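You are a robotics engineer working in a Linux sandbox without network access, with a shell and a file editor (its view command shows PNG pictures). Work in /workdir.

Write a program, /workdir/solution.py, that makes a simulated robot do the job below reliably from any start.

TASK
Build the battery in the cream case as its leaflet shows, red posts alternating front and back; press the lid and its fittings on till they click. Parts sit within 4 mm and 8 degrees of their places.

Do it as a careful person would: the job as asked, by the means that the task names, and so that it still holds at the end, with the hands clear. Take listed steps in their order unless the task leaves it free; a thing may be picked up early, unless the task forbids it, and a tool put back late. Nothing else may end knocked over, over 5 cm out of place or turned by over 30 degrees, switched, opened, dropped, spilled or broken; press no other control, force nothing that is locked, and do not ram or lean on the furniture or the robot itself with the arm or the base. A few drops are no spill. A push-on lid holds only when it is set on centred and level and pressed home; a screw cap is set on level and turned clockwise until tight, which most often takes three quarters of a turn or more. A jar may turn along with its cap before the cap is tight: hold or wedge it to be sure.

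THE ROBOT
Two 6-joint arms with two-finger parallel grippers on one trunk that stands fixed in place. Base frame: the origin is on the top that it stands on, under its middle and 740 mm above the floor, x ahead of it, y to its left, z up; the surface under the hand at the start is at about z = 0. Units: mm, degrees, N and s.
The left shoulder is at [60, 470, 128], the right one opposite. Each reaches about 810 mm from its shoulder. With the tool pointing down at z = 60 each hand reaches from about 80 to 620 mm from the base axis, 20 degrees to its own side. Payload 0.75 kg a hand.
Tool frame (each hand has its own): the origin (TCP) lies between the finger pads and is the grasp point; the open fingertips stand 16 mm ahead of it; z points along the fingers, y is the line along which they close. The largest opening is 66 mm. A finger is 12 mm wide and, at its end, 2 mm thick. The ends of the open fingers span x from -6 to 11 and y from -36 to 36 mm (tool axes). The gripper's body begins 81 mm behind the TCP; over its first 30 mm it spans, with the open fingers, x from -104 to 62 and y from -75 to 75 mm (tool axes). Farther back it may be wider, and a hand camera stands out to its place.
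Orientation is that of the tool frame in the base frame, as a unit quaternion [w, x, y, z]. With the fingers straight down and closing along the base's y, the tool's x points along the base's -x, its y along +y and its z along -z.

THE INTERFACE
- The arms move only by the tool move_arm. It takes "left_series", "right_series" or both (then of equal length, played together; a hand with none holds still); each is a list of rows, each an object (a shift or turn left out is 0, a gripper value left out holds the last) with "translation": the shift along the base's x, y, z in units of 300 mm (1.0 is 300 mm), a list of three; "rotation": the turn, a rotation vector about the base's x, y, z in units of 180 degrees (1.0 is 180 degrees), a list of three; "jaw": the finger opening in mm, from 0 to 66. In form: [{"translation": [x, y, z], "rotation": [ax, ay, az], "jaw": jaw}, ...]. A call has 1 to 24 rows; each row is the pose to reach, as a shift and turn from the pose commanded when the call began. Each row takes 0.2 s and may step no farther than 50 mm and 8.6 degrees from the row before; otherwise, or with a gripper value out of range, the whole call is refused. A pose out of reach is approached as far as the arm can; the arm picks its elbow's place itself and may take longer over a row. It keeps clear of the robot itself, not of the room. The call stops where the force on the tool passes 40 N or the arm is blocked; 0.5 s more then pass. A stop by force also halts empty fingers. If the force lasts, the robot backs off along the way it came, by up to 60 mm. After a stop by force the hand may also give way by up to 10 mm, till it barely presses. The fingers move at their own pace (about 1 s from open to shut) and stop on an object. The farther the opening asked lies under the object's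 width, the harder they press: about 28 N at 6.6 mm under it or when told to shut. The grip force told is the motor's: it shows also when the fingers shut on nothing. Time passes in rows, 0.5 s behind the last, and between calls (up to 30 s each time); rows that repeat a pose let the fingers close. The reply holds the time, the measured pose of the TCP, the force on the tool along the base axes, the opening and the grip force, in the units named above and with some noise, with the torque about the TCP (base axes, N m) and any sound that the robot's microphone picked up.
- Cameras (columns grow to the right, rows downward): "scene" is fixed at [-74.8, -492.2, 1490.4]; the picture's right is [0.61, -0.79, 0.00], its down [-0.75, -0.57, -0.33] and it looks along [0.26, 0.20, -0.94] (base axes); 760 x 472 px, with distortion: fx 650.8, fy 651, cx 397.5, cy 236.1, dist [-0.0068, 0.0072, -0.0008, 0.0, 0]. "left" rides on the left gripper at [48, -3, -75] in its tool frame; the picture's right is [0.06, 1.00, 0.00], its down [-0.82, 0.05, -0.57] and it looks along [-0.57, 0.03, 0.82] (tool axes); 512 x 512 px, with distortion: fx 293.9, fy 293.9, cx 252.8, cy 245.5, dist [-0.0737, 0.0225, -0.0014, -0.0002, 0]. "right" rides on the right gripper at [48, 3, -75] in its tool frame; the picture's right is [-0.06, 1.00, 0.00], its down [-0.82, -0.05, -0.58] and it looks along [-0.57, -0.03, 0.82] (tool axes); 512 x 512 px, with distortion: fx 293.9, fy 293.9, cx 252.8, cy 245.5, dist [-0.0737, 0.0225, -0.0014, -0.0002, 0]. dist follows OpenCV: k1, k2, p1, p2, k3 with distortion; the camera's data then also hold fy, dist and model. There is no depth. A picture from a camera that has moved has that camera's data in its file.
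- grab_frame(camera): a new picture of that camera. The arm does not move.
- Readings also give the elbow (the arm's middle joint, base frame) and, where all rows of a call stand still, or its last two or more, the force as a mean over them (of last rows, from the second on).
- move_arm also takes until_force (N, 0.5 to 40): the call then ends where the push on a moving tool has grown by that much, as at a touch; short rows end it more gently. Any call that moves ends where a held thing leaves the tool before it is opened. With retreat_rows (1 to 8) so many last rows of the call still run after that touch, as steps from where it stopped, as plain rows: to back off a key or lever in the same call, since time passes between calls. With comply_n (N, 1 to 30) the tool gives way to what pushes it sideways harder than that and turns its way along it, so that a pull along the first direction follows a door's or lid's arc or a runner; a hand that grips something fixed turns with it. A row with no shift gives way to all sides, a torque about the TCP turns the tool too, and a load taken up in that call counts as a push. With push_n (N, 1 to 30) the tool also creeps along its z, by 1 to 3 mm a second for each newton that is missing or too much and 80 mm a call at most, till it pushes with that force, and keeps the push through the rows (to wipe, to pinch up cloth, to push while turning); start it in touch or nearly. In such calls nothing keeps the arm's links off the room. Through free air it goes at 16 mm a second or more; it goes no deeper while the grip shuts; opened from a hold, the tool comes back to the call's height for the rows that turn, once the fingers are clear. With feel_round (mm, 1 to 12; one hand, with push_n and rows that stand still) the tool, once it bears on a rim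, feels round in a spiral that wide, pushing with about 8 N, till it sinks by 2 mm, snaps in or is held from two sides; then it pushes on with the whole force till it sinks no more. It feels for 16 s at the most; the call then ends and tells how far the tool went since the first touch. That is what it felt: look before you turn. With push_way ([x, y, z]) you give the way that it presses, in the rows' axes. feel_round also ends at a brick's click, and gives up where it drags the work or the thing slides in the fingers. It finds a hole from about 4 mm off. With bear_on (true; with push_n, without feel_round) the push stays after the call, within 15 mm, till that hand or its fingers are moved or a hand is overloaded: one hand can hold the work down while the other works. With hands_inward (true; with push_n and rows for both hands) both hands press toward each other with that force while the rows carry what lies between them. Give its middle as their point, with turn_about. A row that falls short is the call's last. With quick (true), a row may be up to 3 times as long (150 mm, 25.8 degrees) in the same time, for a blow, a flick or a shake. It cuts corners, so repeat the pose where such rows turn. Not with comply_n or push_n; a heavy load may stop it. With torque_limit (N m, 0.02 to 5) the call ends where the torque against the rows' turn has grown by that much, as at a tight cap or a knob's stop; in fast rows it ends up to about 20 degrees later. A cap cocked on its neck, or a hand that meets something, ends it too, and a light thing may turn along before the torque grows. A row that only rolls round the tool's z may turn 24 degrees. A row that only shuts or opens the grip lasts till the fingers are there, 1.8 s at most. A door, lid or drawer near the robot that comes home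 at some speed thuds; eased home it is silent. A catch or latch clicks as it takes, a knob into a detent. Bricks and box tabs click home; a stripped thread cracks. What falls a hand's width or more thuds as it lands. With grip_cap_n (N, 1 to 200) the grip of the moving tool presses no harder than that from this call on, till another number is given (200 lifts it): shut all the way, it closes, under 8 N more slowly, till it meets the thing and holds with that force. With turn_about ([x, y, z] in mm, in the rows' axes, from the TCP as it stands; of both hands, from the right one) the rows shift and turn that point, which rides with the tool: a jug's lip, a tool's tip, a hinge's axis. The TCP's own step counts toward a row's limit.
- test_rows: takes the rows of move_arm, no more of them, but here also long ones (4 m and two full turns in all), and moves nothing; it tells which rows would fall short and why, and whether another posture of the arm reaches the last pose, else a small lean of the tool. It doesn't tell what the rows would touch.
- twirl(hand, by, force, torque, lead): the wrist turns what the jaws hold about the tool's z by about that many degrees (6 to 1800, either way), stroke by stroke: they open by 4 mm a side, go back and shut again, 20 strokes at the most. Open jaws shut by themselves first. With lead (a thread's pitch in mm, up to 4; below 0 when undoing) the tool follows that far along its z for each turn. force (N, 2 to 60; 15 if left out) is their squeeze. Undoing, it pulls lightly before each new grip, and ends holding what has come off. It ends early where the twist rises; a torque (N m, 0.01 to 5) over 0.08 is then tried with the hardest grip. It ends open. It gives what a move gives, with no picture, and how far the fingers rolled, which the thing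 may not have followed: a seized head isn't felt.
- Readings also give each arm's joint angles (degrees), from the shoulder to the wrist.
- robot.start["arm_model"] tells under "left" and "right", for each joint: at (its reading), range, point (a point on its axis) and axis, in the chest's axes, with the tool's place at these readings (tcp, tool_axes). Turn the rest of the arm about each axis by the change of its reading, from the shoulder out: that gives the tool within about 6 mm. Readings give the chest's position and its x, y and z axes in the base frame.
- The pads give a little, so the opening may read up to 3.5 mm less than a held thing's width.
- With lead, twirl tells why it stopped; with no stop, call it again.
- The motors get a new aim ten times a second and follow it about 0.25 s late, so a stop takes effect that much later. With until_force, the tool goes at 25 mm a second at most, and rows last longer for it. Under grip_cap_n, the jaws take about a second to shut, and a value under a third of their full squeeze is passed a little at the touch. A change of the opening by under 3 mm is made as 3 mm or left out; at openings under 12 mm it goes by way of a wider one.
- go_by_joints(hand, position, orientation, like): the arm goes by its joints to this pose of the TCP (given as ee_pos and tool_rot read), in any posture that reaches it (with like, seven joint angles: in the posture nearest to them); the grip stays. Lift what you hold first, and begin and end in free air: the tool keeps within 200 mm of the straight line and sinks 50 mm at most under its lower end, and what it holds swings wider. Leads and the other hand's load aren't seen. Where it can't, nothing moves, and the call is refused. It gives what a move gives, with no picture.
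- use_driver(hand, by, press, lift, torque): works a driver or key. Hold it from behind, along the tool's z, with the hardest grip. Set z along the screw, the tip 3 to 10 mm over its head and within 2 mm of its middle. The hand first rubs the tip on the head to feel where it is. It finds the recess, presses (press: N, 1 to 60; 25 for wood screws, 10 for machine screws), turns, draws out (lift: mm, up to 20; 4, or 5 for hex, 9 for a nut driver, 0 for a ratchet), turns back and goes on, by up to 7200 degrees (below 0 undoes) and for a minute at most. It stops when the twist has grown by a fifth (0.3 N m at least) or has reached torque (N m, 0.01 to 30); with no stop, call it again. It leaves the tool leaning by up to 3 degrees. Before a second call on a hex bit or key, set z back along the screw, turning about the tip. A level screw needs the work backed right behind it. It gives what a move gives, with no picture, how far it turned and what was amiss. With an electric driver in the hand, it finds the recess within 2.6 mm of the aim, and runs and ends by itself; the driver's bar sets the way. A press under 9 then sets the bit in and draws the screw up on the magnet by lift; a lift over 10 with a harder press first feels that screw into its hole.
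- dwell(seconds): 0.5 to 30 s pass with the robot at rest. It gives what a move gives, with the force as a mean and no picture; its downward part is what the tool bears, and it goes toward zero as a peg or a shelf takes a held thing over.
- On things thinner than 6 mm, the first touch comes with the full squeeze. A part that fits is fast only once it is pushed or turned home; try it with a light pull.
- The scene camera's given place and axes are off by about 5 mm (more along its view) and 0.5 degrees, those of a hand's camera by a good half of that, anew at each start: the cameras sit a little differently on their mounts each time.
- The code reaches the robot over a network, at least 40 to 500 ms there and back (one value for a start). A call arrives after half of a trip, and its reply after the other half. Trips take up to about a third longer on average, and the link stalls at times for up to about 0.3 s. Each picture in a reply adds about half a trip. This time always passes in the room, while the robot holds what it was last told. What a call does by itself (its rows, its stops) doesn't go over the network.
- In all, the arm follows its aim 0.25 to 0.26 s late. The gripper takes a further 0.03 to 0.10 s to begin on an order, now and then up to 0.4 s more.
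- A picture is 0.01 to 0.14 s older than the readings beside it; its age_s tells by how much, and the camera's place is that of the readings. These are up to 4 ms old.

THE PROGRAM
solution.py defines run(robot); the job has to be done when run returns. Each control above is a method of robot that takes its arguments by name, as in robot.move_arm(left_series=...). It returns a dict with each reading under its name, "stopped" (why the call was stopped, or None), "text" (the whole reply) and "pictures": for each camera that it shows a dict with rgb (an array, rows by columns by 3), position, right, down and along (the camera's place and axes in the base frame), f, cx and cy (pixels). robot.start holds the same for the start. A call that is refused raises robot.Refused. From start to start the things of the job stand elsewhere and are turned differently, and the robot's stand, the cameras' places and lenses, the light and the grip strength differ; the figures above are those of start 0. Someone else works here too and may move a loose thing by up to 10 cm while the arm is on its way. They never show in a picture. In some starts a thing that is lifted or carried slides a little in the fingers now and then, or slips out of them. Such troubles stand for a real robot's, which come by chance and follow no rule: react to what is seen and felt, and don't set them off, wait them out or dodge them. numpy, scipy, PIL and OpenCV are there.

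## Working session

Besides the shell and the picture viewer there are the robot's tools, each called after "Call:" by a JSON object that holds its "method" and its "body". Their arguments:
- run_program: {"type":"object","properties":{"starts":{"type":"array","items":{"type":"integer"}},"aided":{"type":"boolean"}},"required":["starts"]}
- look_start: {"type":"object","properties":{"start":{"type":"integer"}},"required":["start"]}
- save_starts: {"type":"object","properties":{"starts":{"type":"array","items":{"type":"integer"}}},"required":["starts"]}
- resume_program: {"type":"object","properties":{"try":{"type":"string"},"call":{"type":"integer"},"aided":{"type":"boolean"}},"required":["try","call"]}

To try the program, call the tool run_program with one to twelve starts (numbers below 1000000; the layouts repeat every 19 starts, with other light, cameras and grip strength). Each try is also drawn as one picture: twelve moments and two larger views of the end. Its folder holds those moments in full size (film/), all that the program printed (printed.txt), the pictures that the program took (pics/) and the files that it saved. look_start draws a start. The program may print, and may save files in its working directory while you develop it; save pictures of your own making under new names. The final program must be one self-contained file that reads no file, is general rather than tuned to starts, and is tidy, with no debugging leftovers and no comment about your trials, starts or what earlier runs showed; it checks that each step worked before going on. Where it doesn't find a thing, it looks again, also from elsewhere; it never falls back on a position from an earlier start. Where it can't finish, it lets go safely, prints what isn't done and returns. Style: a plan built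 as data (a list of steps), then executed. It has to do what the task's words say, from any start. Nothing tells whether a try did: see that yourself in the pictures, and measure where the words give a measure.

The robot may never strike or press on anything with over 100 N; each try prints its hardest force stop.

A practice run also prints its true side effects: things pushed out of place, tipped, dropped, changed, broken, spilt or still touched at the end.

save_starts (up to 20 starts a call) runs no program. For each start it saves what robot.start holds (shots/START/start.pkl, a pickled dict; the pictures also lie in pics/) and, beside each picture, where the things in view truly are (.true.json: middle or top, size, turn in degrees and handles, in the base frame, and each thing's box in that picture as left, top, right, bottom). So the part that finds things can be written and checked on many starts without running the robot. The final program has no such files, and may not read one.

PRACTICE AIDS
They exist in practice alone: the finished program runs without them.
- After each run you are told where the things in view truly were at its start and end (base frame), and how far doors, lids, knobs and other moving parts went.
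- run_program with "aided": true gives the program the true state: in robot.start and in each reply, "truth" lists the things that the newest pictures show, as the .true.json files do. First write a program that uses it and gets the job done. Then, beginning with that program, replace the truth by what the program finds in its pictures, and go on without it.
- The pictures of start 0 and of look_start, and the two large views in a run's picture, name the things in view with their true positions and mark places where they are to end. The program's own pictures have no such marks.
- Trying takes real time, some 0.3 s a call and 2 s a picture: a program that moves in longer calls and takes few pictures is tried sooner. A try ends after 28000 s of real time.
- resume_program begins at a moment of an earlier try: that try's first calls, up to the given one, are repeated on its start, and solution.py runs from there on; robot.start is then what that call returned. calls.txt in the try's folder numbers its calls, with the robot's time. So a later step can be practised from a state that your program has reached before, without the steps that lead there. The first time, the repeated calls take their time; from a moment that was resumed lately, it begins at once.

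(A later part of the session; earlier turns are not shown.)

View /tmp/m0.png

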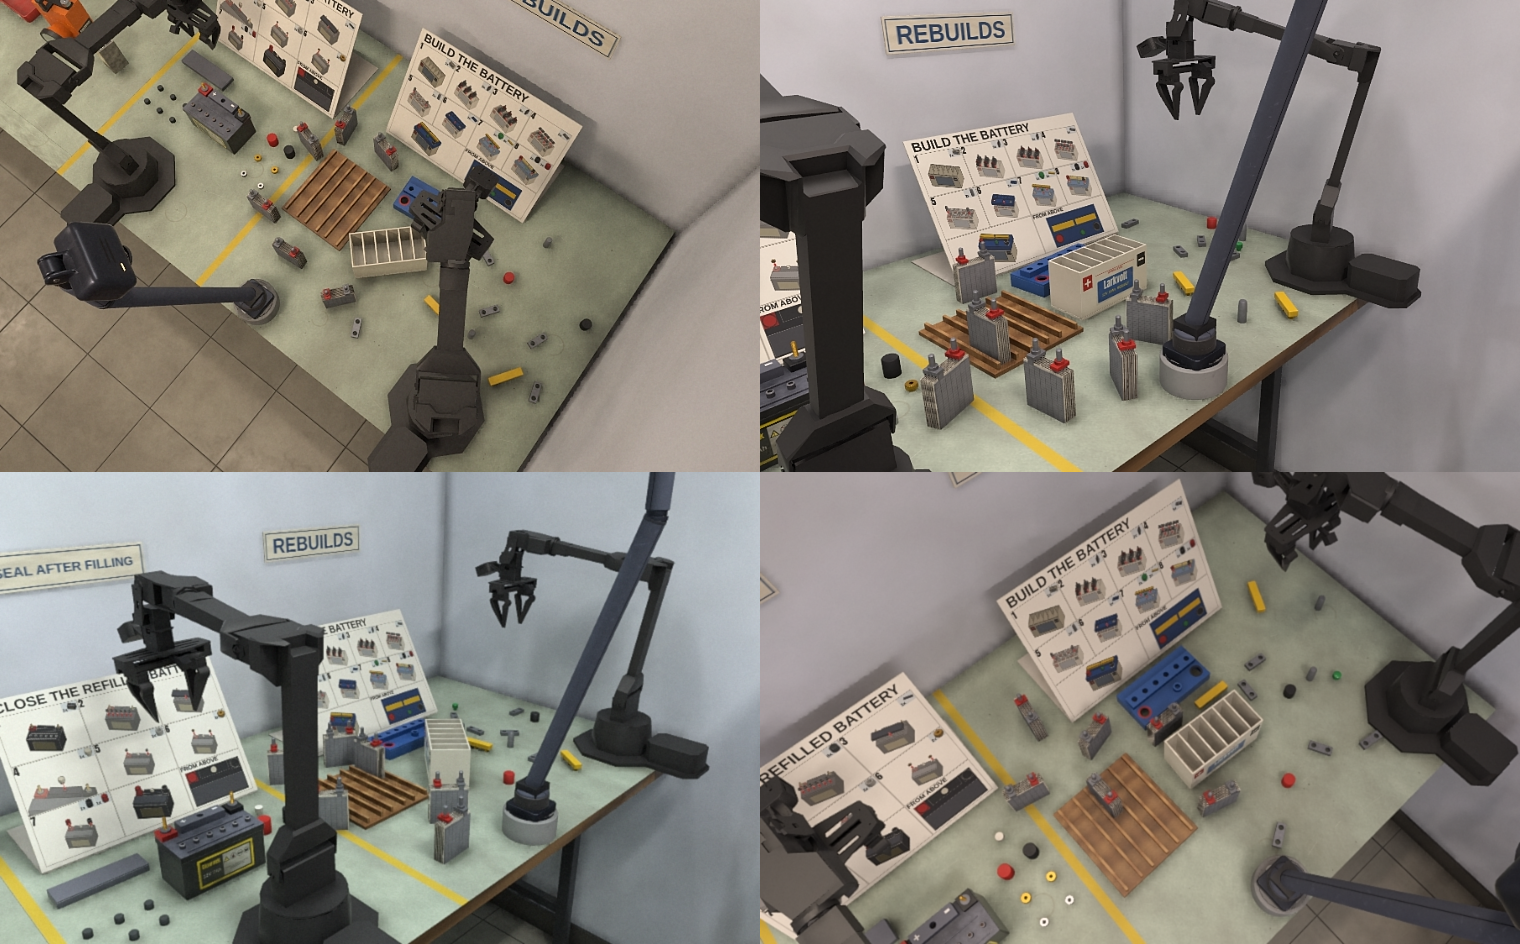

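View /tmp/m4.png

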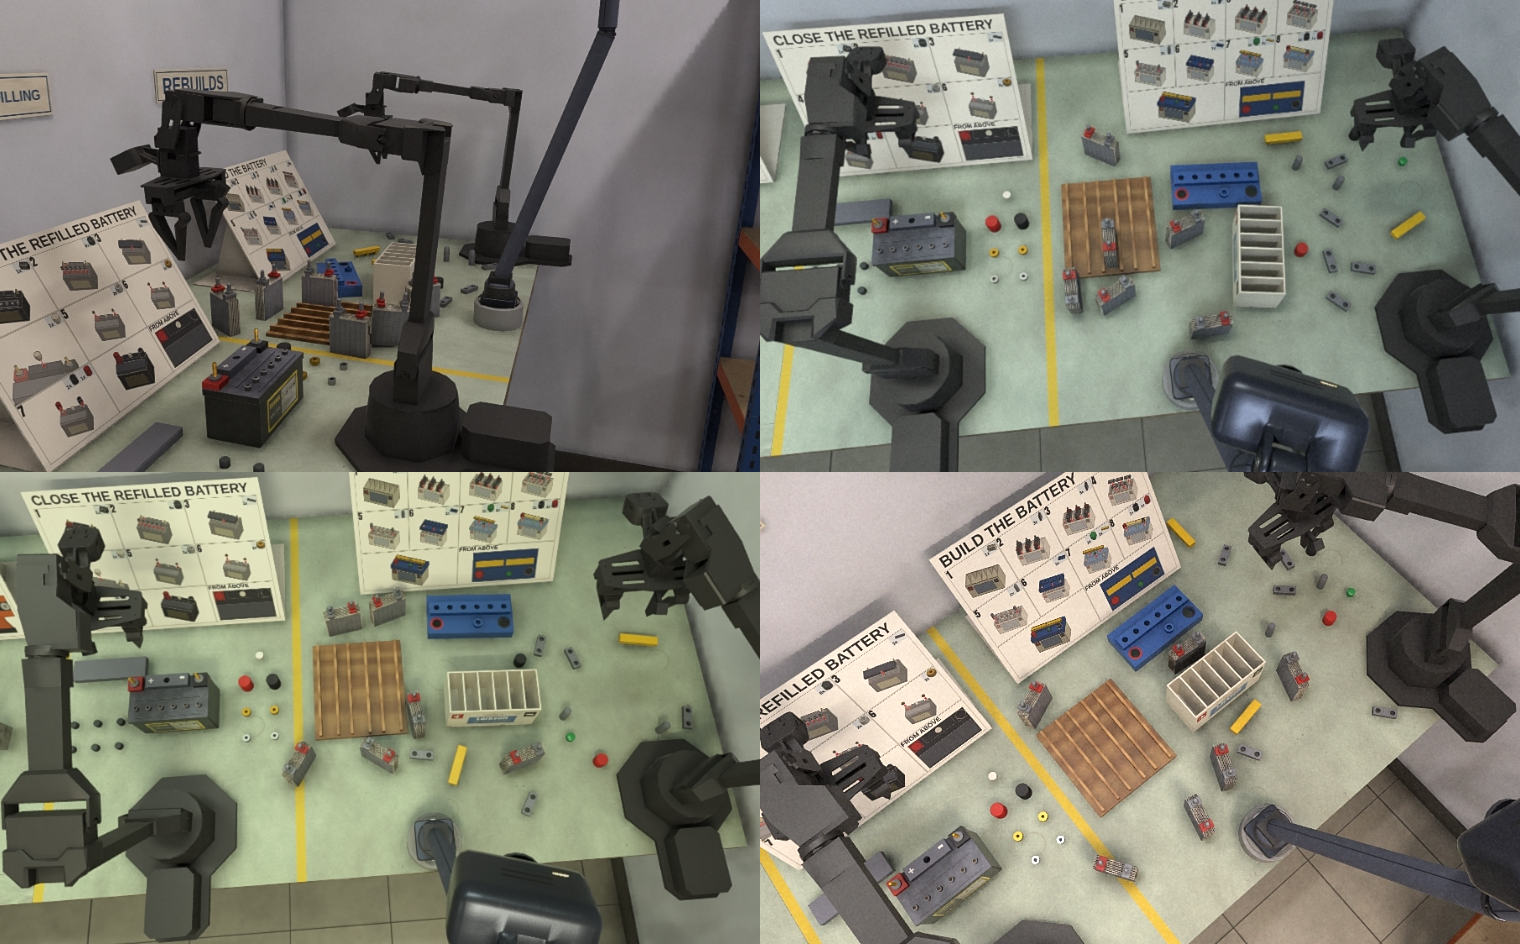

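View /tmp/m8.png

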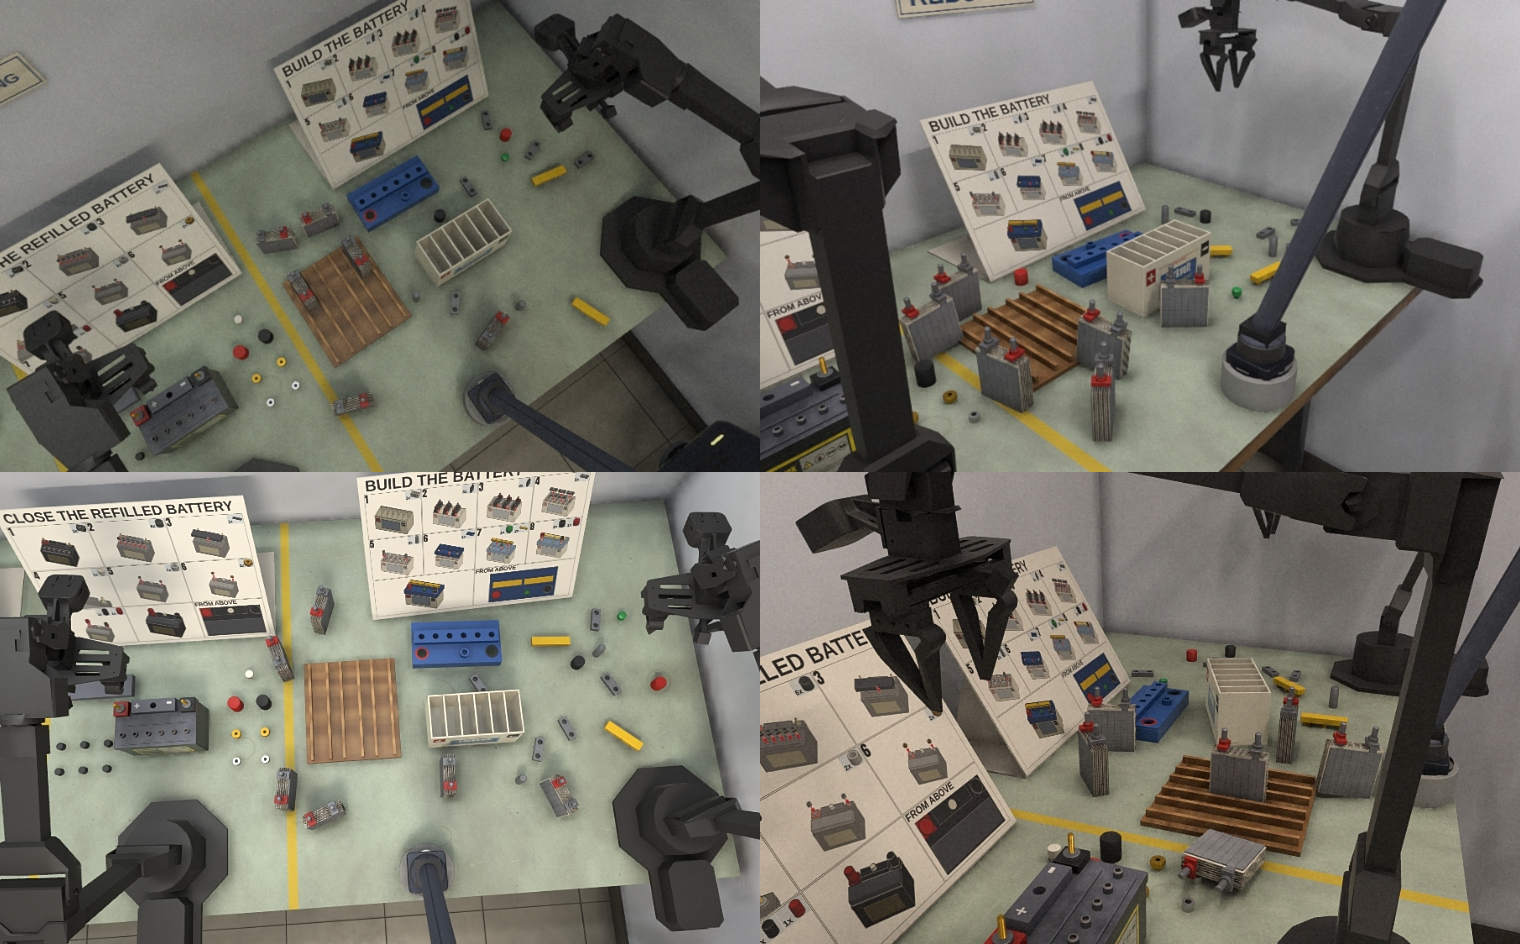

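View /tmp/m12.png

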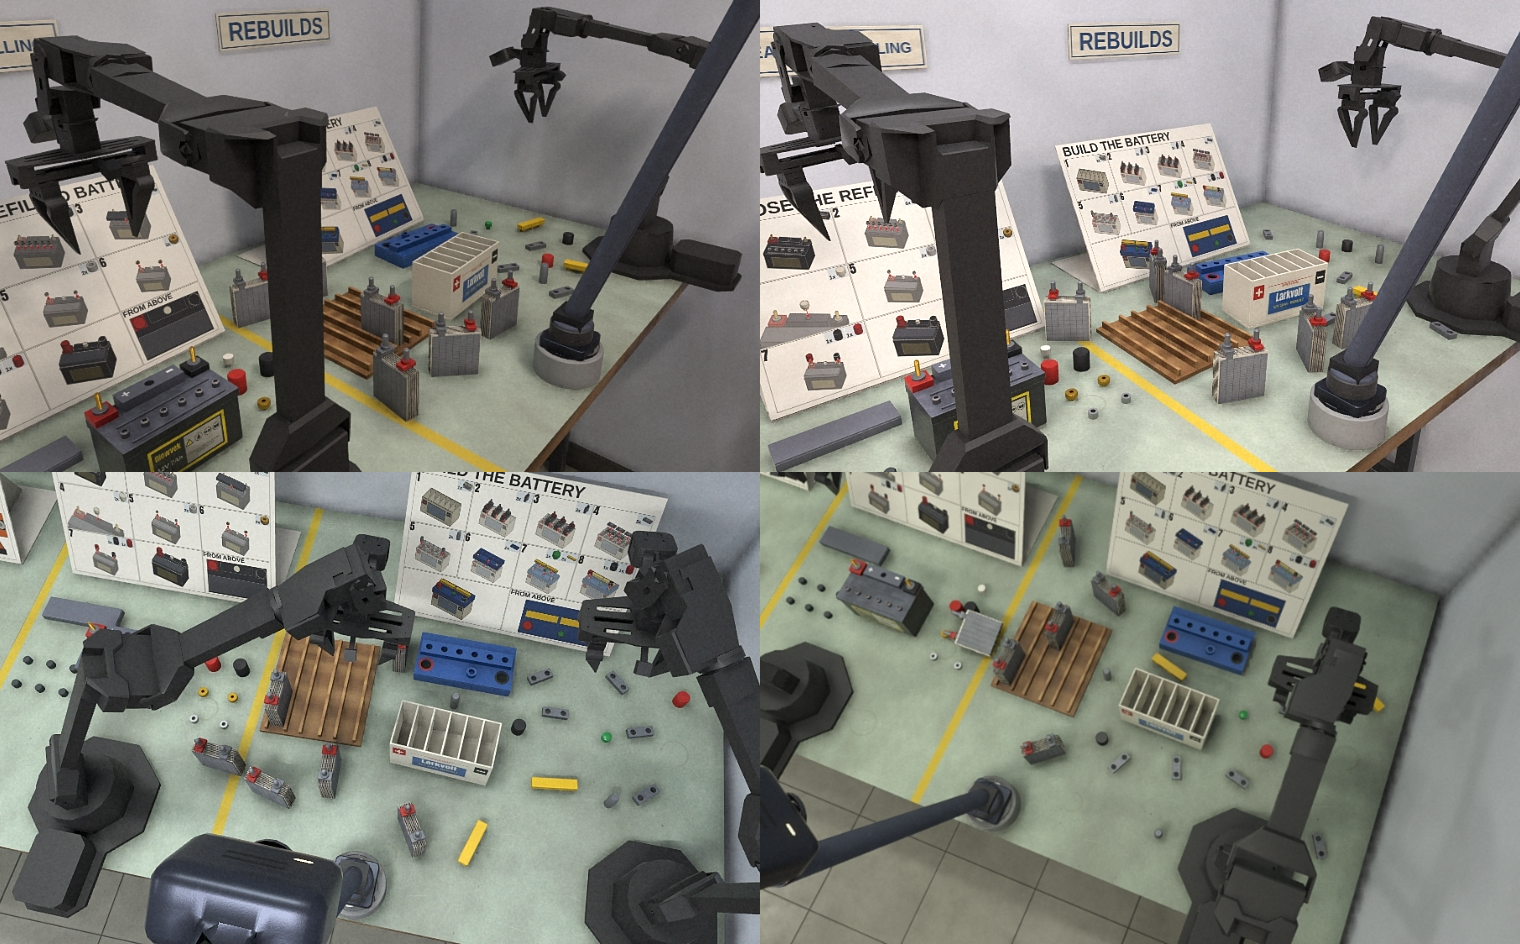

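View /tmp/m16.png

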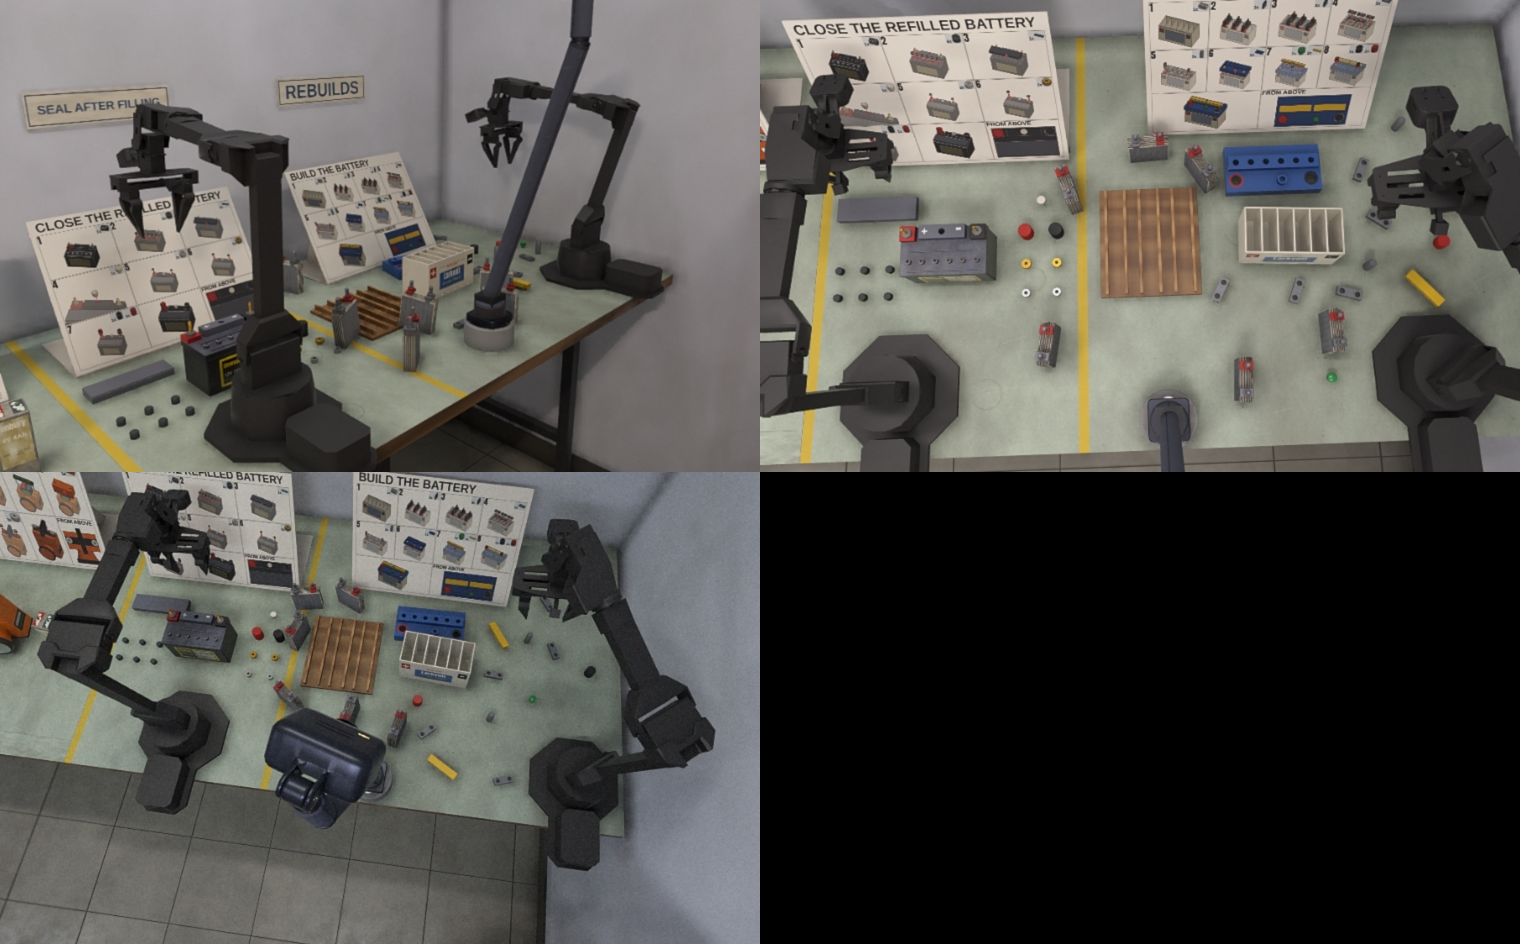

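Call:
{"method": "look_start", "body": {"start": 10}}

```text
time: 0.0
left_ee_pos: [300.3, 469.7, 319.6]
left_tool_rot: [-0.006, 0.0, 1.0, 0.001]
left_wrist_force: [0.1, -0.6, 0.3]
left_moment: [0.02, 0.03, -0.02]
left_width: 65.9
left_gripper_force: 0.2
left_joint angles: [0.2, -19.4, 0.0, 92.3, -0.1, 107.9, 0.1]
left_elbow: [15.9, 469.9, 430.8]
right_ee_pos: [329.9, -380.8, 324.5]
right_tool_rot: [-0.006, -0.001, 1.0, 0.0]
right_wrist_force: [-0.1, 0.2, 0.2]
right_moment: [-0.06, 0.02, 0.01]
right_width: 65.9
right_gripper_force: 0.0
right_joint angles: [18.1, -11.1, 0.0, 83.6, 0.2, 108.3, 18.1]
right_elbow: [61.1, -469.9, 433.9]
chest position: [-0.0, 0.2, 128.0]
chest axes: [[1.0, 0.0004, 0.0], [-0.0004, 1.0, 0.0], [0.0, 0.0, 1.0]]
pictures: runs/002_start10/pics/000_scene.png, runs/002_start10/pics/000_right.png, runs/002_start10/pics/000_left.png
```

```bash
cd /workdir; for s in 11 15 9; do python3 -c "
import json
for t in json.load(open('shots/$s/pics/000_scene.true.json'))['things']:
    if 'pack' in t['name']: print(t)
"; echo; done; python3 -c "
import pickle
for s in range(19):
    st=pickle.load(open(f'shots/{s}/start.pkl','rb'))
    print(s, st['arm_model']['left']['point'][0], st['arm_model']['right']['point'][0], [ (c,p['f'],p['cx'],p['cy'],p['rgb'].shape, list(p['dist'])) for c,p in st['pictures'].items() if c!='left'])
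"
```

```text
{'name': 'plate pack', 'centre': [192.0, -53.0, 52.0], 'size': [23.0, 74.0, 104.0], 'yaw': 4.0, 'tilt': 0, 'foot_top_z': [0.0, 104.0], 'box': [516, 214, 539, 292]}
{'name': 'plate pack', 'centre': [214.0, 287.0, 19.0], 'size': [23.0, 74.0, 104.0], 'yaw': 81.0, 'tilt': 82, 'foot_top_z': [0.0, 38.0], 'box': [418, 357, 506, 421]}
{'name': 'plate pack', 'centre': [91.0, 47.0, 56.0], 'size': [23.0, 74.0, 104.0], 'yaw': 108.0, 'tilt': 7, 'foot_top_z': [0.0, 112.0], 'box': [555, 249, 623, 327]}
{'name': 'plate pack', 'centre': [457.0, 24.0, 52.0], 'size': [23.0, 74.0, 104.0], 'yaw': 107.0, 'tilt': 0, 'foot_top_z': [0.0, 104.0], 'box': [327, 214, 376, 280]}
{'name': 'plate pack', 'centre': [229.0, 128.0, 60.0], 'size': [23.0, 74.0, 104.0], 'yaw': 91.0, 'tilt': 0, 'foot_top_z': [8.0, 112.0], 'box': [450, 255, 509, 331]}
{'name': 'plate pack', 'centre': [436.0, 141.0, 52.0], 'size': [23.0, 74.0, 104.0], 'yaw': 41.0, 'tilt': 0, 'foot_top_z': [0.0, 104.0], 'box': [318, 239, 350, 326]}

{'name': 'plate pack', 'centre': [265.0, 84.0, 60.0], 'size': [23.0, 74.0, 104.0], 'yaw': -90.0, 'tilt': 0, 'foot_top_z': [8.0, 112.0], 'box': [232, 165, 266, 214]}
{'name': 'plate pack', 'centre': [477.0, -39.0, 52.0], 'size': [23.0, 74.0, 104.0], 'yaw': -21.0, 'tilt': 0, 'foot_top_z': [0.0, 104.0], 'box': [330, 98, 366, 144]}
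{'name': 'plate pack', 'centre': [557.0, 89.0, 52.0], 'size': [23.0, 74.0, 104.0], 'yaw': 112.0, 'tilt': 0, 'foot_top_z': [0.0, 104.0], 'box': [298, 43, 316, 96]}
{'name': 'plate pack', 'centre': [129.0, -51.0, 52.0], 'size': [23.0, 74.0, 104.0], 'yaw': -140.0, 'tilt': 0, 'foot_top_z': [0.0, 104.0], 'box': [260, 261, 306, 293]}
{'name': 'plate pack', 'centre': [371.0, 22.0, 60.0], 'size': [23.0, 74.0, 104.0], 'yaw': -90.0, 'tilt': 0, 'foot_top_z': [8.0, 112.0], 'box': [284, 129, 314, 180]}
{'name': 'plate pack', 'centre': [304.0, 192.0, 29.0], 'size': [23.0, 74.0, 104.0], 'yaw': -130.0, 'tilt': 78, 'foot_top_z': [-1.0, 58.0], 'box': [183, 138, 243, 185]}

{'name': 'plate pack', 'centre': [106.0, 186.0, 52.0], 'size': [23.0, 74.0, 104.0], 'yaw': -139.0, 'tilt': 0, 'foot_top_z': [0.0, 104.0], 'box': [330, 341, 356, 443]}
{'name': 'plate pack', 'centre': [181.0, 112.0, 56.0], 'size': [23.0, 74.0, 104.0], 'yaw': 102.0, 'tilt': 7, 'foot_top_z': [0.0, 112.0], 'box': [316, 299, 371, 381]}
{'name': 'plate pack', 'centre': [232.0, 242.0, 52.0], 'size': [23.0, 74.0, 104.0], 'yaw': -80.0, 'tilt': 0, 'foot_top_z': [0.0, 104.0], 'box': [215, 327, 274, 413]}
{'name': 'plate pack', 'centre': [396.0, 249.0, 56.0], 'size': [23.0, 74.0, 104.0], 'yaw': -179.0, 'tilt': 7, 'foot_top_z': [0.0, 112.0], 'box': [139, 281, 204, 362]}
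{'name': 'plate pack', 'centre': [453.0, 170.0, 52.0], 'size': [23.0, 74.0, 104.0], 'yaw': -174.0, 'tilt': 0, 'foot_top_z': [0.0, 104.0], 'box': [170, 253, 222, 322]}
{'name': 'plate pack', 'centre': [175.0, -56.0, 52.0], 'size': [23.0, 74.0, 104.0], 'yaw': -47.0, 'tilt': 0, 'foot_top_z': [0.0, 104.0], 'box': [400, 264, 450, 328]}

0 [60.0, 470.0, -48.0] [60.0, -470.0, -48.0] [('scene', 650.8, 397.5, 236.1, (472, 760, 3), [np.float64(-0.0068), np.float64(0.0072), np.float64(-0.0008), np.float64(0.0), np.float64(0.0)]), ('right', 293.9, 252.8, 245.5, (512, 512, 3), [np.float64(-0.0737), np.float64(0.0225), np.float64(-0.0014), np.float64(-0.0002), np.float64(0.0)])]
1 [60.0, 470.0, -48.0] [60.0, -470.0, -48.0] [('scene', 650.8, 397.5, 236.1, (472, 760, 3), [np.float64(-0.0068), np.float64(0.0072), np.float64(-0.0008), np.float64(0.0), np.float64(0.0)]), ('right', 293.9, 252.8, 245.5, (512, 512, 3), [np.float64(-0.0737), np.float64(0.0225), np.float64(-0.0014), np.float64(-0.0002), np.float64(0.0)])]
2 [60.0, 470.0, -48.0] [60.0, -470.0, -48.0] [('scene', 650.8, 397.5, 236.1, (472, 760, 3), [np.float64(-0.0068), np.float64(0.0072), np.float64(-0.0008), np.float64(0.0), np.float64(0.0)]), ('right', 293.9, 252.8, 245.5, (512, 512, 3), [np.float64(-0.0737), np.float64(0.0225), np.float64(-0.0014), np.float64(-0.0002), np.float64(0.0)])]
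3 [60.0, 470.0, -48.0] [60.0, -470.0, -48.0] [('scene', 586.0, 397.5, 236.1, (472, 760, 3), [np.float64(-0.0068), np.float64(0.0072), np.float64(-0.0008), np.float64(0.0), np.float64(0.0)]), ('right', 293.9, 252.8, 245.5, (512, 512, 3), [np.float64(-0.0737), np.float64(0.0225), np.float64(-0.0014), np.float64(-0.0002), np.float64(0.0)])]
4 [60.0, 470.0, -48.0] [60.0, -470.0, -48.0] [('scene', 650.8, 397.5, 236.1, (472, 760, 3), [np.float64(-0.0068), np.float64(0.0072), np.float64(-0.0008), np.float64(0.0), np.float64(0.0)]), ('right', 293.9, 252.8, 245.5, (512, 512, 3), [np.float64(-0.0737), np.float64(0.0225), np.float64(-0.0014), np.float64(-0.0002), np.float64(0.0)])]
5 [60.0, 470.0, -48.0] [60.0, -470.0, -48.0] [('scene', 606.0, 397.5, 236.1, (472, 760, 3), [np.float64(-0.0068), np.float64(0.0072), np.float64(-0.0008), np.float64(0.0), np.float64(0.0)]), ('right', 293.9, 252.8, 245.5, (512, 512, 3), [np.float64(-0.0737), np.float64(0.0225), np.float64(-0.0014), np.float64(-0.0002), np.float64(0.0)])]
6 [60.0, 470.0, -48.0] [60.0, -470.0, -48.0] [('scene', 585.3, 397.5, 236.1, (472, 760, 3), [np.float64(-0.0068), np.float64(0.0072), np.float64(-0.0008), np.float64(0.0), np.float64(0.0)]), ('right', 293.9, 252.8, 245.5, (512, 512, 3), [np.float64(-0.0737), np.float64(0.0225), np.float64(-0.0014), np.float64(-0.0002), np.float64(0.0)])]
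7 [60.0, 470.0, -48.0] [60.0, -470.0, -48.0] [('scene', 598.7, 397.5, 236.1, (472, 760, 3), [np.float64(-0.0068), np.float64(0.0072), np.float64(-0.0008), np.float64(0.0), np.float64(0.0)]), ('right', 293.9, 252.8, 245.5, (512, 512, 3), [np.float64(-0.0737), np.float64(0.0225), np.float64(-0.0014), np.float64(-0.0002), np.float64(0.0)])]
8 [60.0, 470.0, -48.0] [60.0, -470.0, -48.0] [('scene', 571.9, 397.5, 236.1, (472, 760, 3), [np.float64(-0.0068), np.float64(0.0072), np.float64(-0.0008), np.float64(0.0), np.float64(0.0)]), ('right', 293.9, 252.8, 245.5, (512, 512, 3), [np.float64(-0.0737), np.float64(0.0225), np.float64(-0.0014), np.float64(-0.0002), np.float64(0.0)])]
9 [60.0, 470.0, -48.0] [60.0, -470.0, -48.0] [('scene', 650.8, 397.5, 236.1, (472, 760, 3), [np.float64(-0.0068), np.float64(0.0072), np.float64(-0.0008), np.float64(0.0), np.float64(0.0)]), ('right', 293.9, 252.8, 245.5, (512, 512, 3), [np.float64(-0.0737), np.float64(0.0225), np.float64(-0.0014), np.float64(-0.0002), np.float64(0.0)])]
10 [60.0, 470.0, -48.0] [60.0, -470.0, -48.0] [('scene', 581.0, 397.5, 236.1, (472, 760, 3), [np.float64(-0.0068), np.float64(0.0072), np.float64(-0.0008), np.float64(0.0), np.float64(0.0)]), ('right', 293.9, 252.8, 245.5, (512, 512, 3), [np.float64(-0.0737), np.float64(0.0225), np.float64(-0.0014), np.float64(-0.0002), np.float64(0.0)])]
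11 [60.0, 470.0, -48.0] [60.0, -470.0, -48.0] [('scene', 650.8, 397.5, 236.1, (472, 760, 3), [np.float64(-0.0068), np.float64(0.0072), np.float64(-0.0008), np.float64(0.0), np.float64(0.0)]), ('right', 293.9, 252.8, 245.5, (512, 512, 3), [np.float64(-0.0737), np.float64(0.0225), np.float64(-0.0014), np.float64(-0.0002), np.float64(0.0)])]
12 [60.0, 470.0, -48.0] [60.0, -470.0, -48.0] [('scene', 598.5, 397.5, 236.1, (472, 760, 3), [np.float64(-0.0068), np.float64(0.0072), np.float64(-0.0008), np.float64(0.0), np.float64(0.0)]), ('right', 293.9, 252.8, 245.5, (512, 512, 3), [np.float64(-0.0737), np.float64(0.0225), np.float64(-0.0014), np.float64(-0.0002), np.float64(0.0)])]
13 [60.0, 470.0, -48.0] [60.0, -470.0, -48.0] [('scene', 624.7, 397.5, 236.1, (472, 760, 3), [np.float64(-0.0068), np.float64(0.0072), np.float64(-0.0008), np.float64(0.0), np.float64(0.0)]), ('right', 293.9, 252.8, 245.5, (512, 512, 3), [np.float64(-0.0737), np.float64(0.0225), np.float64(-0.0014), np.float64(-0.0002), np.float64(0.0)])]
14 [60.0, 470.0, -48.0] [60.0, -470.0, -48.0] [('scene', 650.8, 397.5, 236.1, (472, 760, 3), [np.float64(-0.0068), np.float64(0.0072), np.float64(-0.0008), np.float64(0.0), np.float64(0.0)]), ('right', 293.9, 252.8, 245.5, (512, 512, 3), [np.float64(-0.0737), np.float64(0.0225), np.float64(-0.0014), np.float64(-0.0002), np.float64(0.0)])]
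15 [60.0, 470.0, -48.0] [60.0, -470.0, -48.0] [('scene', 628.7, 397.5, 236.1, (472, 760, 3), [np.float64(-0.0068), np.float64(0.0072), np.float64(-0.0008), np.float64(0.0), np.float64(0.0)]), ('right', 293.9, 252.8, 245.5, (512, 512, 3), [np.float64(-0.0737), np.float64(0.0225), np.float64(-0.0014), np.float64(-0.0002), np.float64(0.0)])]
16 [60.0, 470.0, -48.0] [60.0, -470.0, -48.0] [('scene', 650.8, 397.5, 236.1, (472, 760, 3), [np.float64(-0.0068), np.float64(0.0072), np.float64(-0.0008), np.float64(0.0), np.float64(0.0)]), ('right', 293.9, 252.8, 245.5, (512, 512, 3), [np.float64(-0.0737), np.float64(0.0225), np.float64(-0.0014), np.float64(-0.0002), np.float64(0.0)])]
17 [60.0, 470.0, -48.0] [60.0, -470.0, -48.0] [('scene', 650.8, 397.5, 236.1, (472, 760, 3), [np.float64(-0.0068), np.float64(0.0072), np.float64(-0.0008), np.float64(0.0), np.float64(0.0)]), ('right', 293.9, 252.8, 245.5, (512, 512, 3), [np.float64(-0.0737), np.float64(0.0225), np.float64(-0.0014), np.float64(-0.0002), np.float64(0.0)])]
18 [60.0, 470.0, -48.0] [60.0, -470.0, -48.0] [('scene', 489.8, 397.5, 236.1, (472, 760, 3), [np.float64(-0.0068), np.float64(0.0072), np.float64(-0.0008), np.float64(0.0), np.float64(0.0)]), ('right', 293.9, 252.8, 245.5, (512, 512, 3), [np.float64(-0.0737), np.float64(0.0225), np.float64(-0.0014), np.float64(-0.0002), np.float64(0.0)])]
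```

View /workdir/runs/002_start10/pics/000_scene.png

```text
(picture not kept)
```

View /workdir/runs/002_start10/pics/000_right.png

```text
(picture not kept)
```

```bash
cd /workdir; python3 -c "
from PIL import Image
W=Image.new('RGB',(5*384,4*384))
for s in range(19):
    W.paste(Image.open(f'shots/{s}/pics/000_right.png').resize((384,384)),((s%5)*384,(s//5)*384))
W.save('/tmp/a.png')
"
```

```text
(no output)
```

View /tmp/a.png

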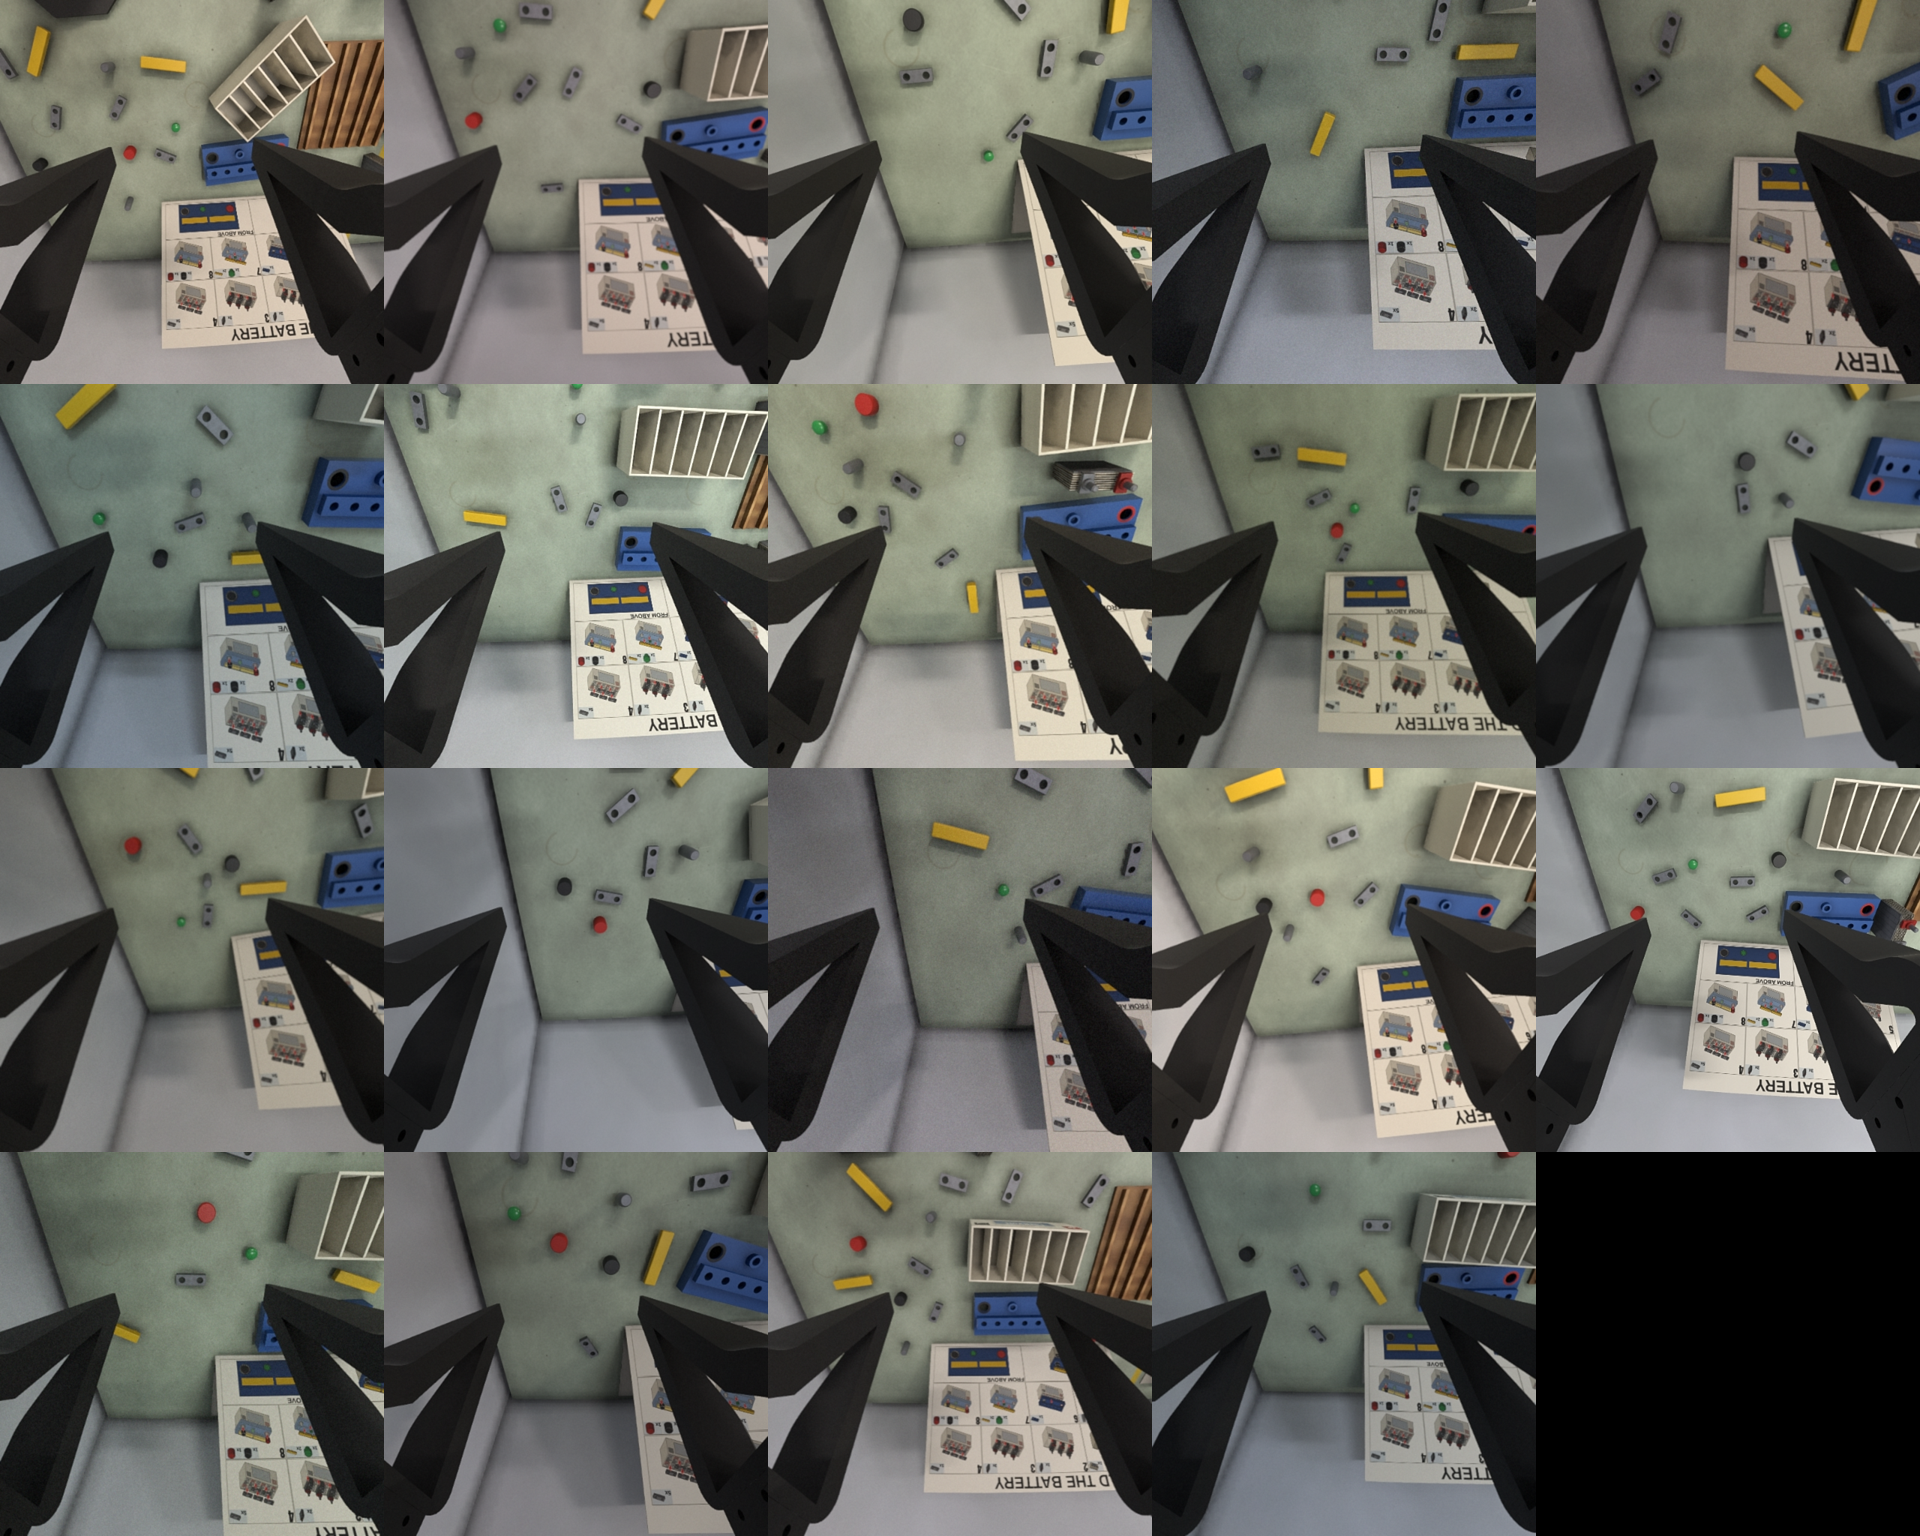

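```bash
cd /workdir; mkdir -p dev; cat > dev/util.py <<'EOF'
import numpy as np, cv2, pickle, json
from scipy.spatial.transform import Rotation as Rot
def Kd(p): return np.array([[p['f'],0,p['cx']],[0,p.get('fy',p['f']),p['cy']],[0,0,1.]]), np.array(p['dist'],float)
def camR(p): return np.array([p['right'],p['down'],p['along']],float).T
def ray(p,uv):
    K,d=Kd(p); n=cv2.undistortPoints(np.array(uv,float).reshape(-1,1,2),K,d).reshape(-1,2)
    v=np.c_[n,np.ones(len(n))]@camR(p).T
    return v/np.linalg.norm(v,axis=1,keepdims=True)
def onz(p,uv,z=0):
    v=ray(p,uv); o=np.array(p['position'],float)
    return o+v*((z-o[2])/v[:,2:3])
def tri(ps,uvs):
    A=np.zeros((3,3));b=np.zeros(3)
    for p,uv in zip(ps,uvs):
        v=ray(p,uv)[0];M=np.eye(3)-np.outer(v,v);A+=M;b+=M@np.array(p['position'],float)
    return np.linalg.solve(A,b)
def start(s): return pickle.load(open(f'/workdir/shots/{s}/start.pkl','rb'))
EOF
cd dev; python3 -c "
from util import *
s=start(0)['pictures']['scene']
print(onz(s,[(386,132),(523,222),(673,234),(522,468),(256,300),(218,40),(334,118)]))
s=start(1)['pictures']['scene']
print(onz(s,[(208,300)]))
s=start(0)['pictures']
print(tri([s['scene'],s['right']],[(582,126),(216,464)]))
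print(tri([s['scene'],s['right']],[(523,222),(216,268)]))
s=start(14)['pictures']
print(onz(s['scene'],[(394,123),(620,168)]))
s=start(18)['pictures']
print(onz(s['scene'],[(352,115),(502,133),(620,78),(623,362),(200,310)]))
"

```

```text
[[ 543.10967951   18.06115968    0.        ]
 [ 551.84837566 -398.60278597    0.        ]
 [ 747.5005644  -705.55897485    0.        ]
 [  78.9094004  -713.20581031    0.        ]
 [   8.76081661  -10.21581316    0.        ]
 [ 487.16759213  550.49659833    0.        ]
 [ 493.40206041  149.7571528     0.        ]]
[[465.31277634  83.18644538   0.        ]]
[ 681.92272875 -393.4599138   290.20587571]
[ 532.59424833 -399.35569348   50.93358832]
[[ 553.31588069   52.21364815    0.        ]
 [ 538.28805399 -390.12611125    0.        ]]
[[ 522.69727067  134.62954161    0.        ]
 [ 521.83967653 -273.59696633    0.        ]
 [ 746.18778215 -591.19478922    0.        ]
 [ -39.89677159 -582.87286672    0.        ]
 [ -55.12814639  397.31420671    0.        ]]
```

```bash
cd /workdir; cat > solution.py <<'EOF'
import numpy as np, pickle, time, os, sys
from scipy.spatial.transform import Rotation as Rot
DOWN=np.diag([-1.,1,-1])
def quat(R):
    q=Rot.from_matrix(R).as_quat(); return [float(q[3]),float(q[0]),float(q[1]),float(q[2])]
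def ori(yaw=0,pitch=0):
    return Rot.from_euler('z',yaw,degrees=True).as_matrix()@Rot.from_euler('y',-pitch,degrees=True).as_matrix()@DOWN
LOG=[]
def run(robot):
    print(os.getcwd(), os.listdir('.'), os.path.exists('/workdir/dev/util.py'), sys.version, os.cpu_count())
    print([a for a in dir(robot) if not a.startswith('_')])
    def call(name,**kw):
        t=time.time()
        try: r=getattr(robot,name)(**kw)
        except robot.Refused as e:
            print('refused',name,kw,e); return None
        LOG.append((name,kw,r))
        print(name,round(time.time()-t,2),list(r.get('pictures',{})), r.get('stopped'), r.get('time'), r.get('right_ee_pos'), r.get('right_tool_rot'))
        return r
    def cam_at(target,dist,yaw,pitch,off=0):
        R=ori(yaw,pitch)
        a=np.radians(35-off)
        ax=R@np.array([-np.sin(a),0,np.cos(a)])
        cam=np.array(target)-dist*ax
        p=cam-R@np.array([48,3,-75.])
        print('goal',p.round(1))
        r=call('go_by_joints',hand='right',position=[float(v) for v in p],orientation=quat(R))
        if r: 
            r=call('grab_frame',camera='right')
        return r
    r=call('move_arm',left_series=[{'translation':[0,0.15*i,0.03*i]} for i in range(1,7)])
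    print(r['text'])
    r=call('test_rows',right_series=[{'translation':[0,0,-0.3]},{'translation':[2,0,-0.3]}])
    print(r)
    r=call('grab_frame',camera='scene')
    print(r['text'], r.keys())
    for h,ys in [(215,[-10,-110,-210,-310]),(135,[-310,-210,-110,-10])]:
        for y in ys:
            cam_at([545+h*0.48,y,h],185,0,20)
    cam_at([575,-60,60],200,0,5)
    cam_at([575,-270,60],200,0,5)
    pickle.dump(LOG,open('log.pkl','wb'))
EOF
```

```text
(no output)
```

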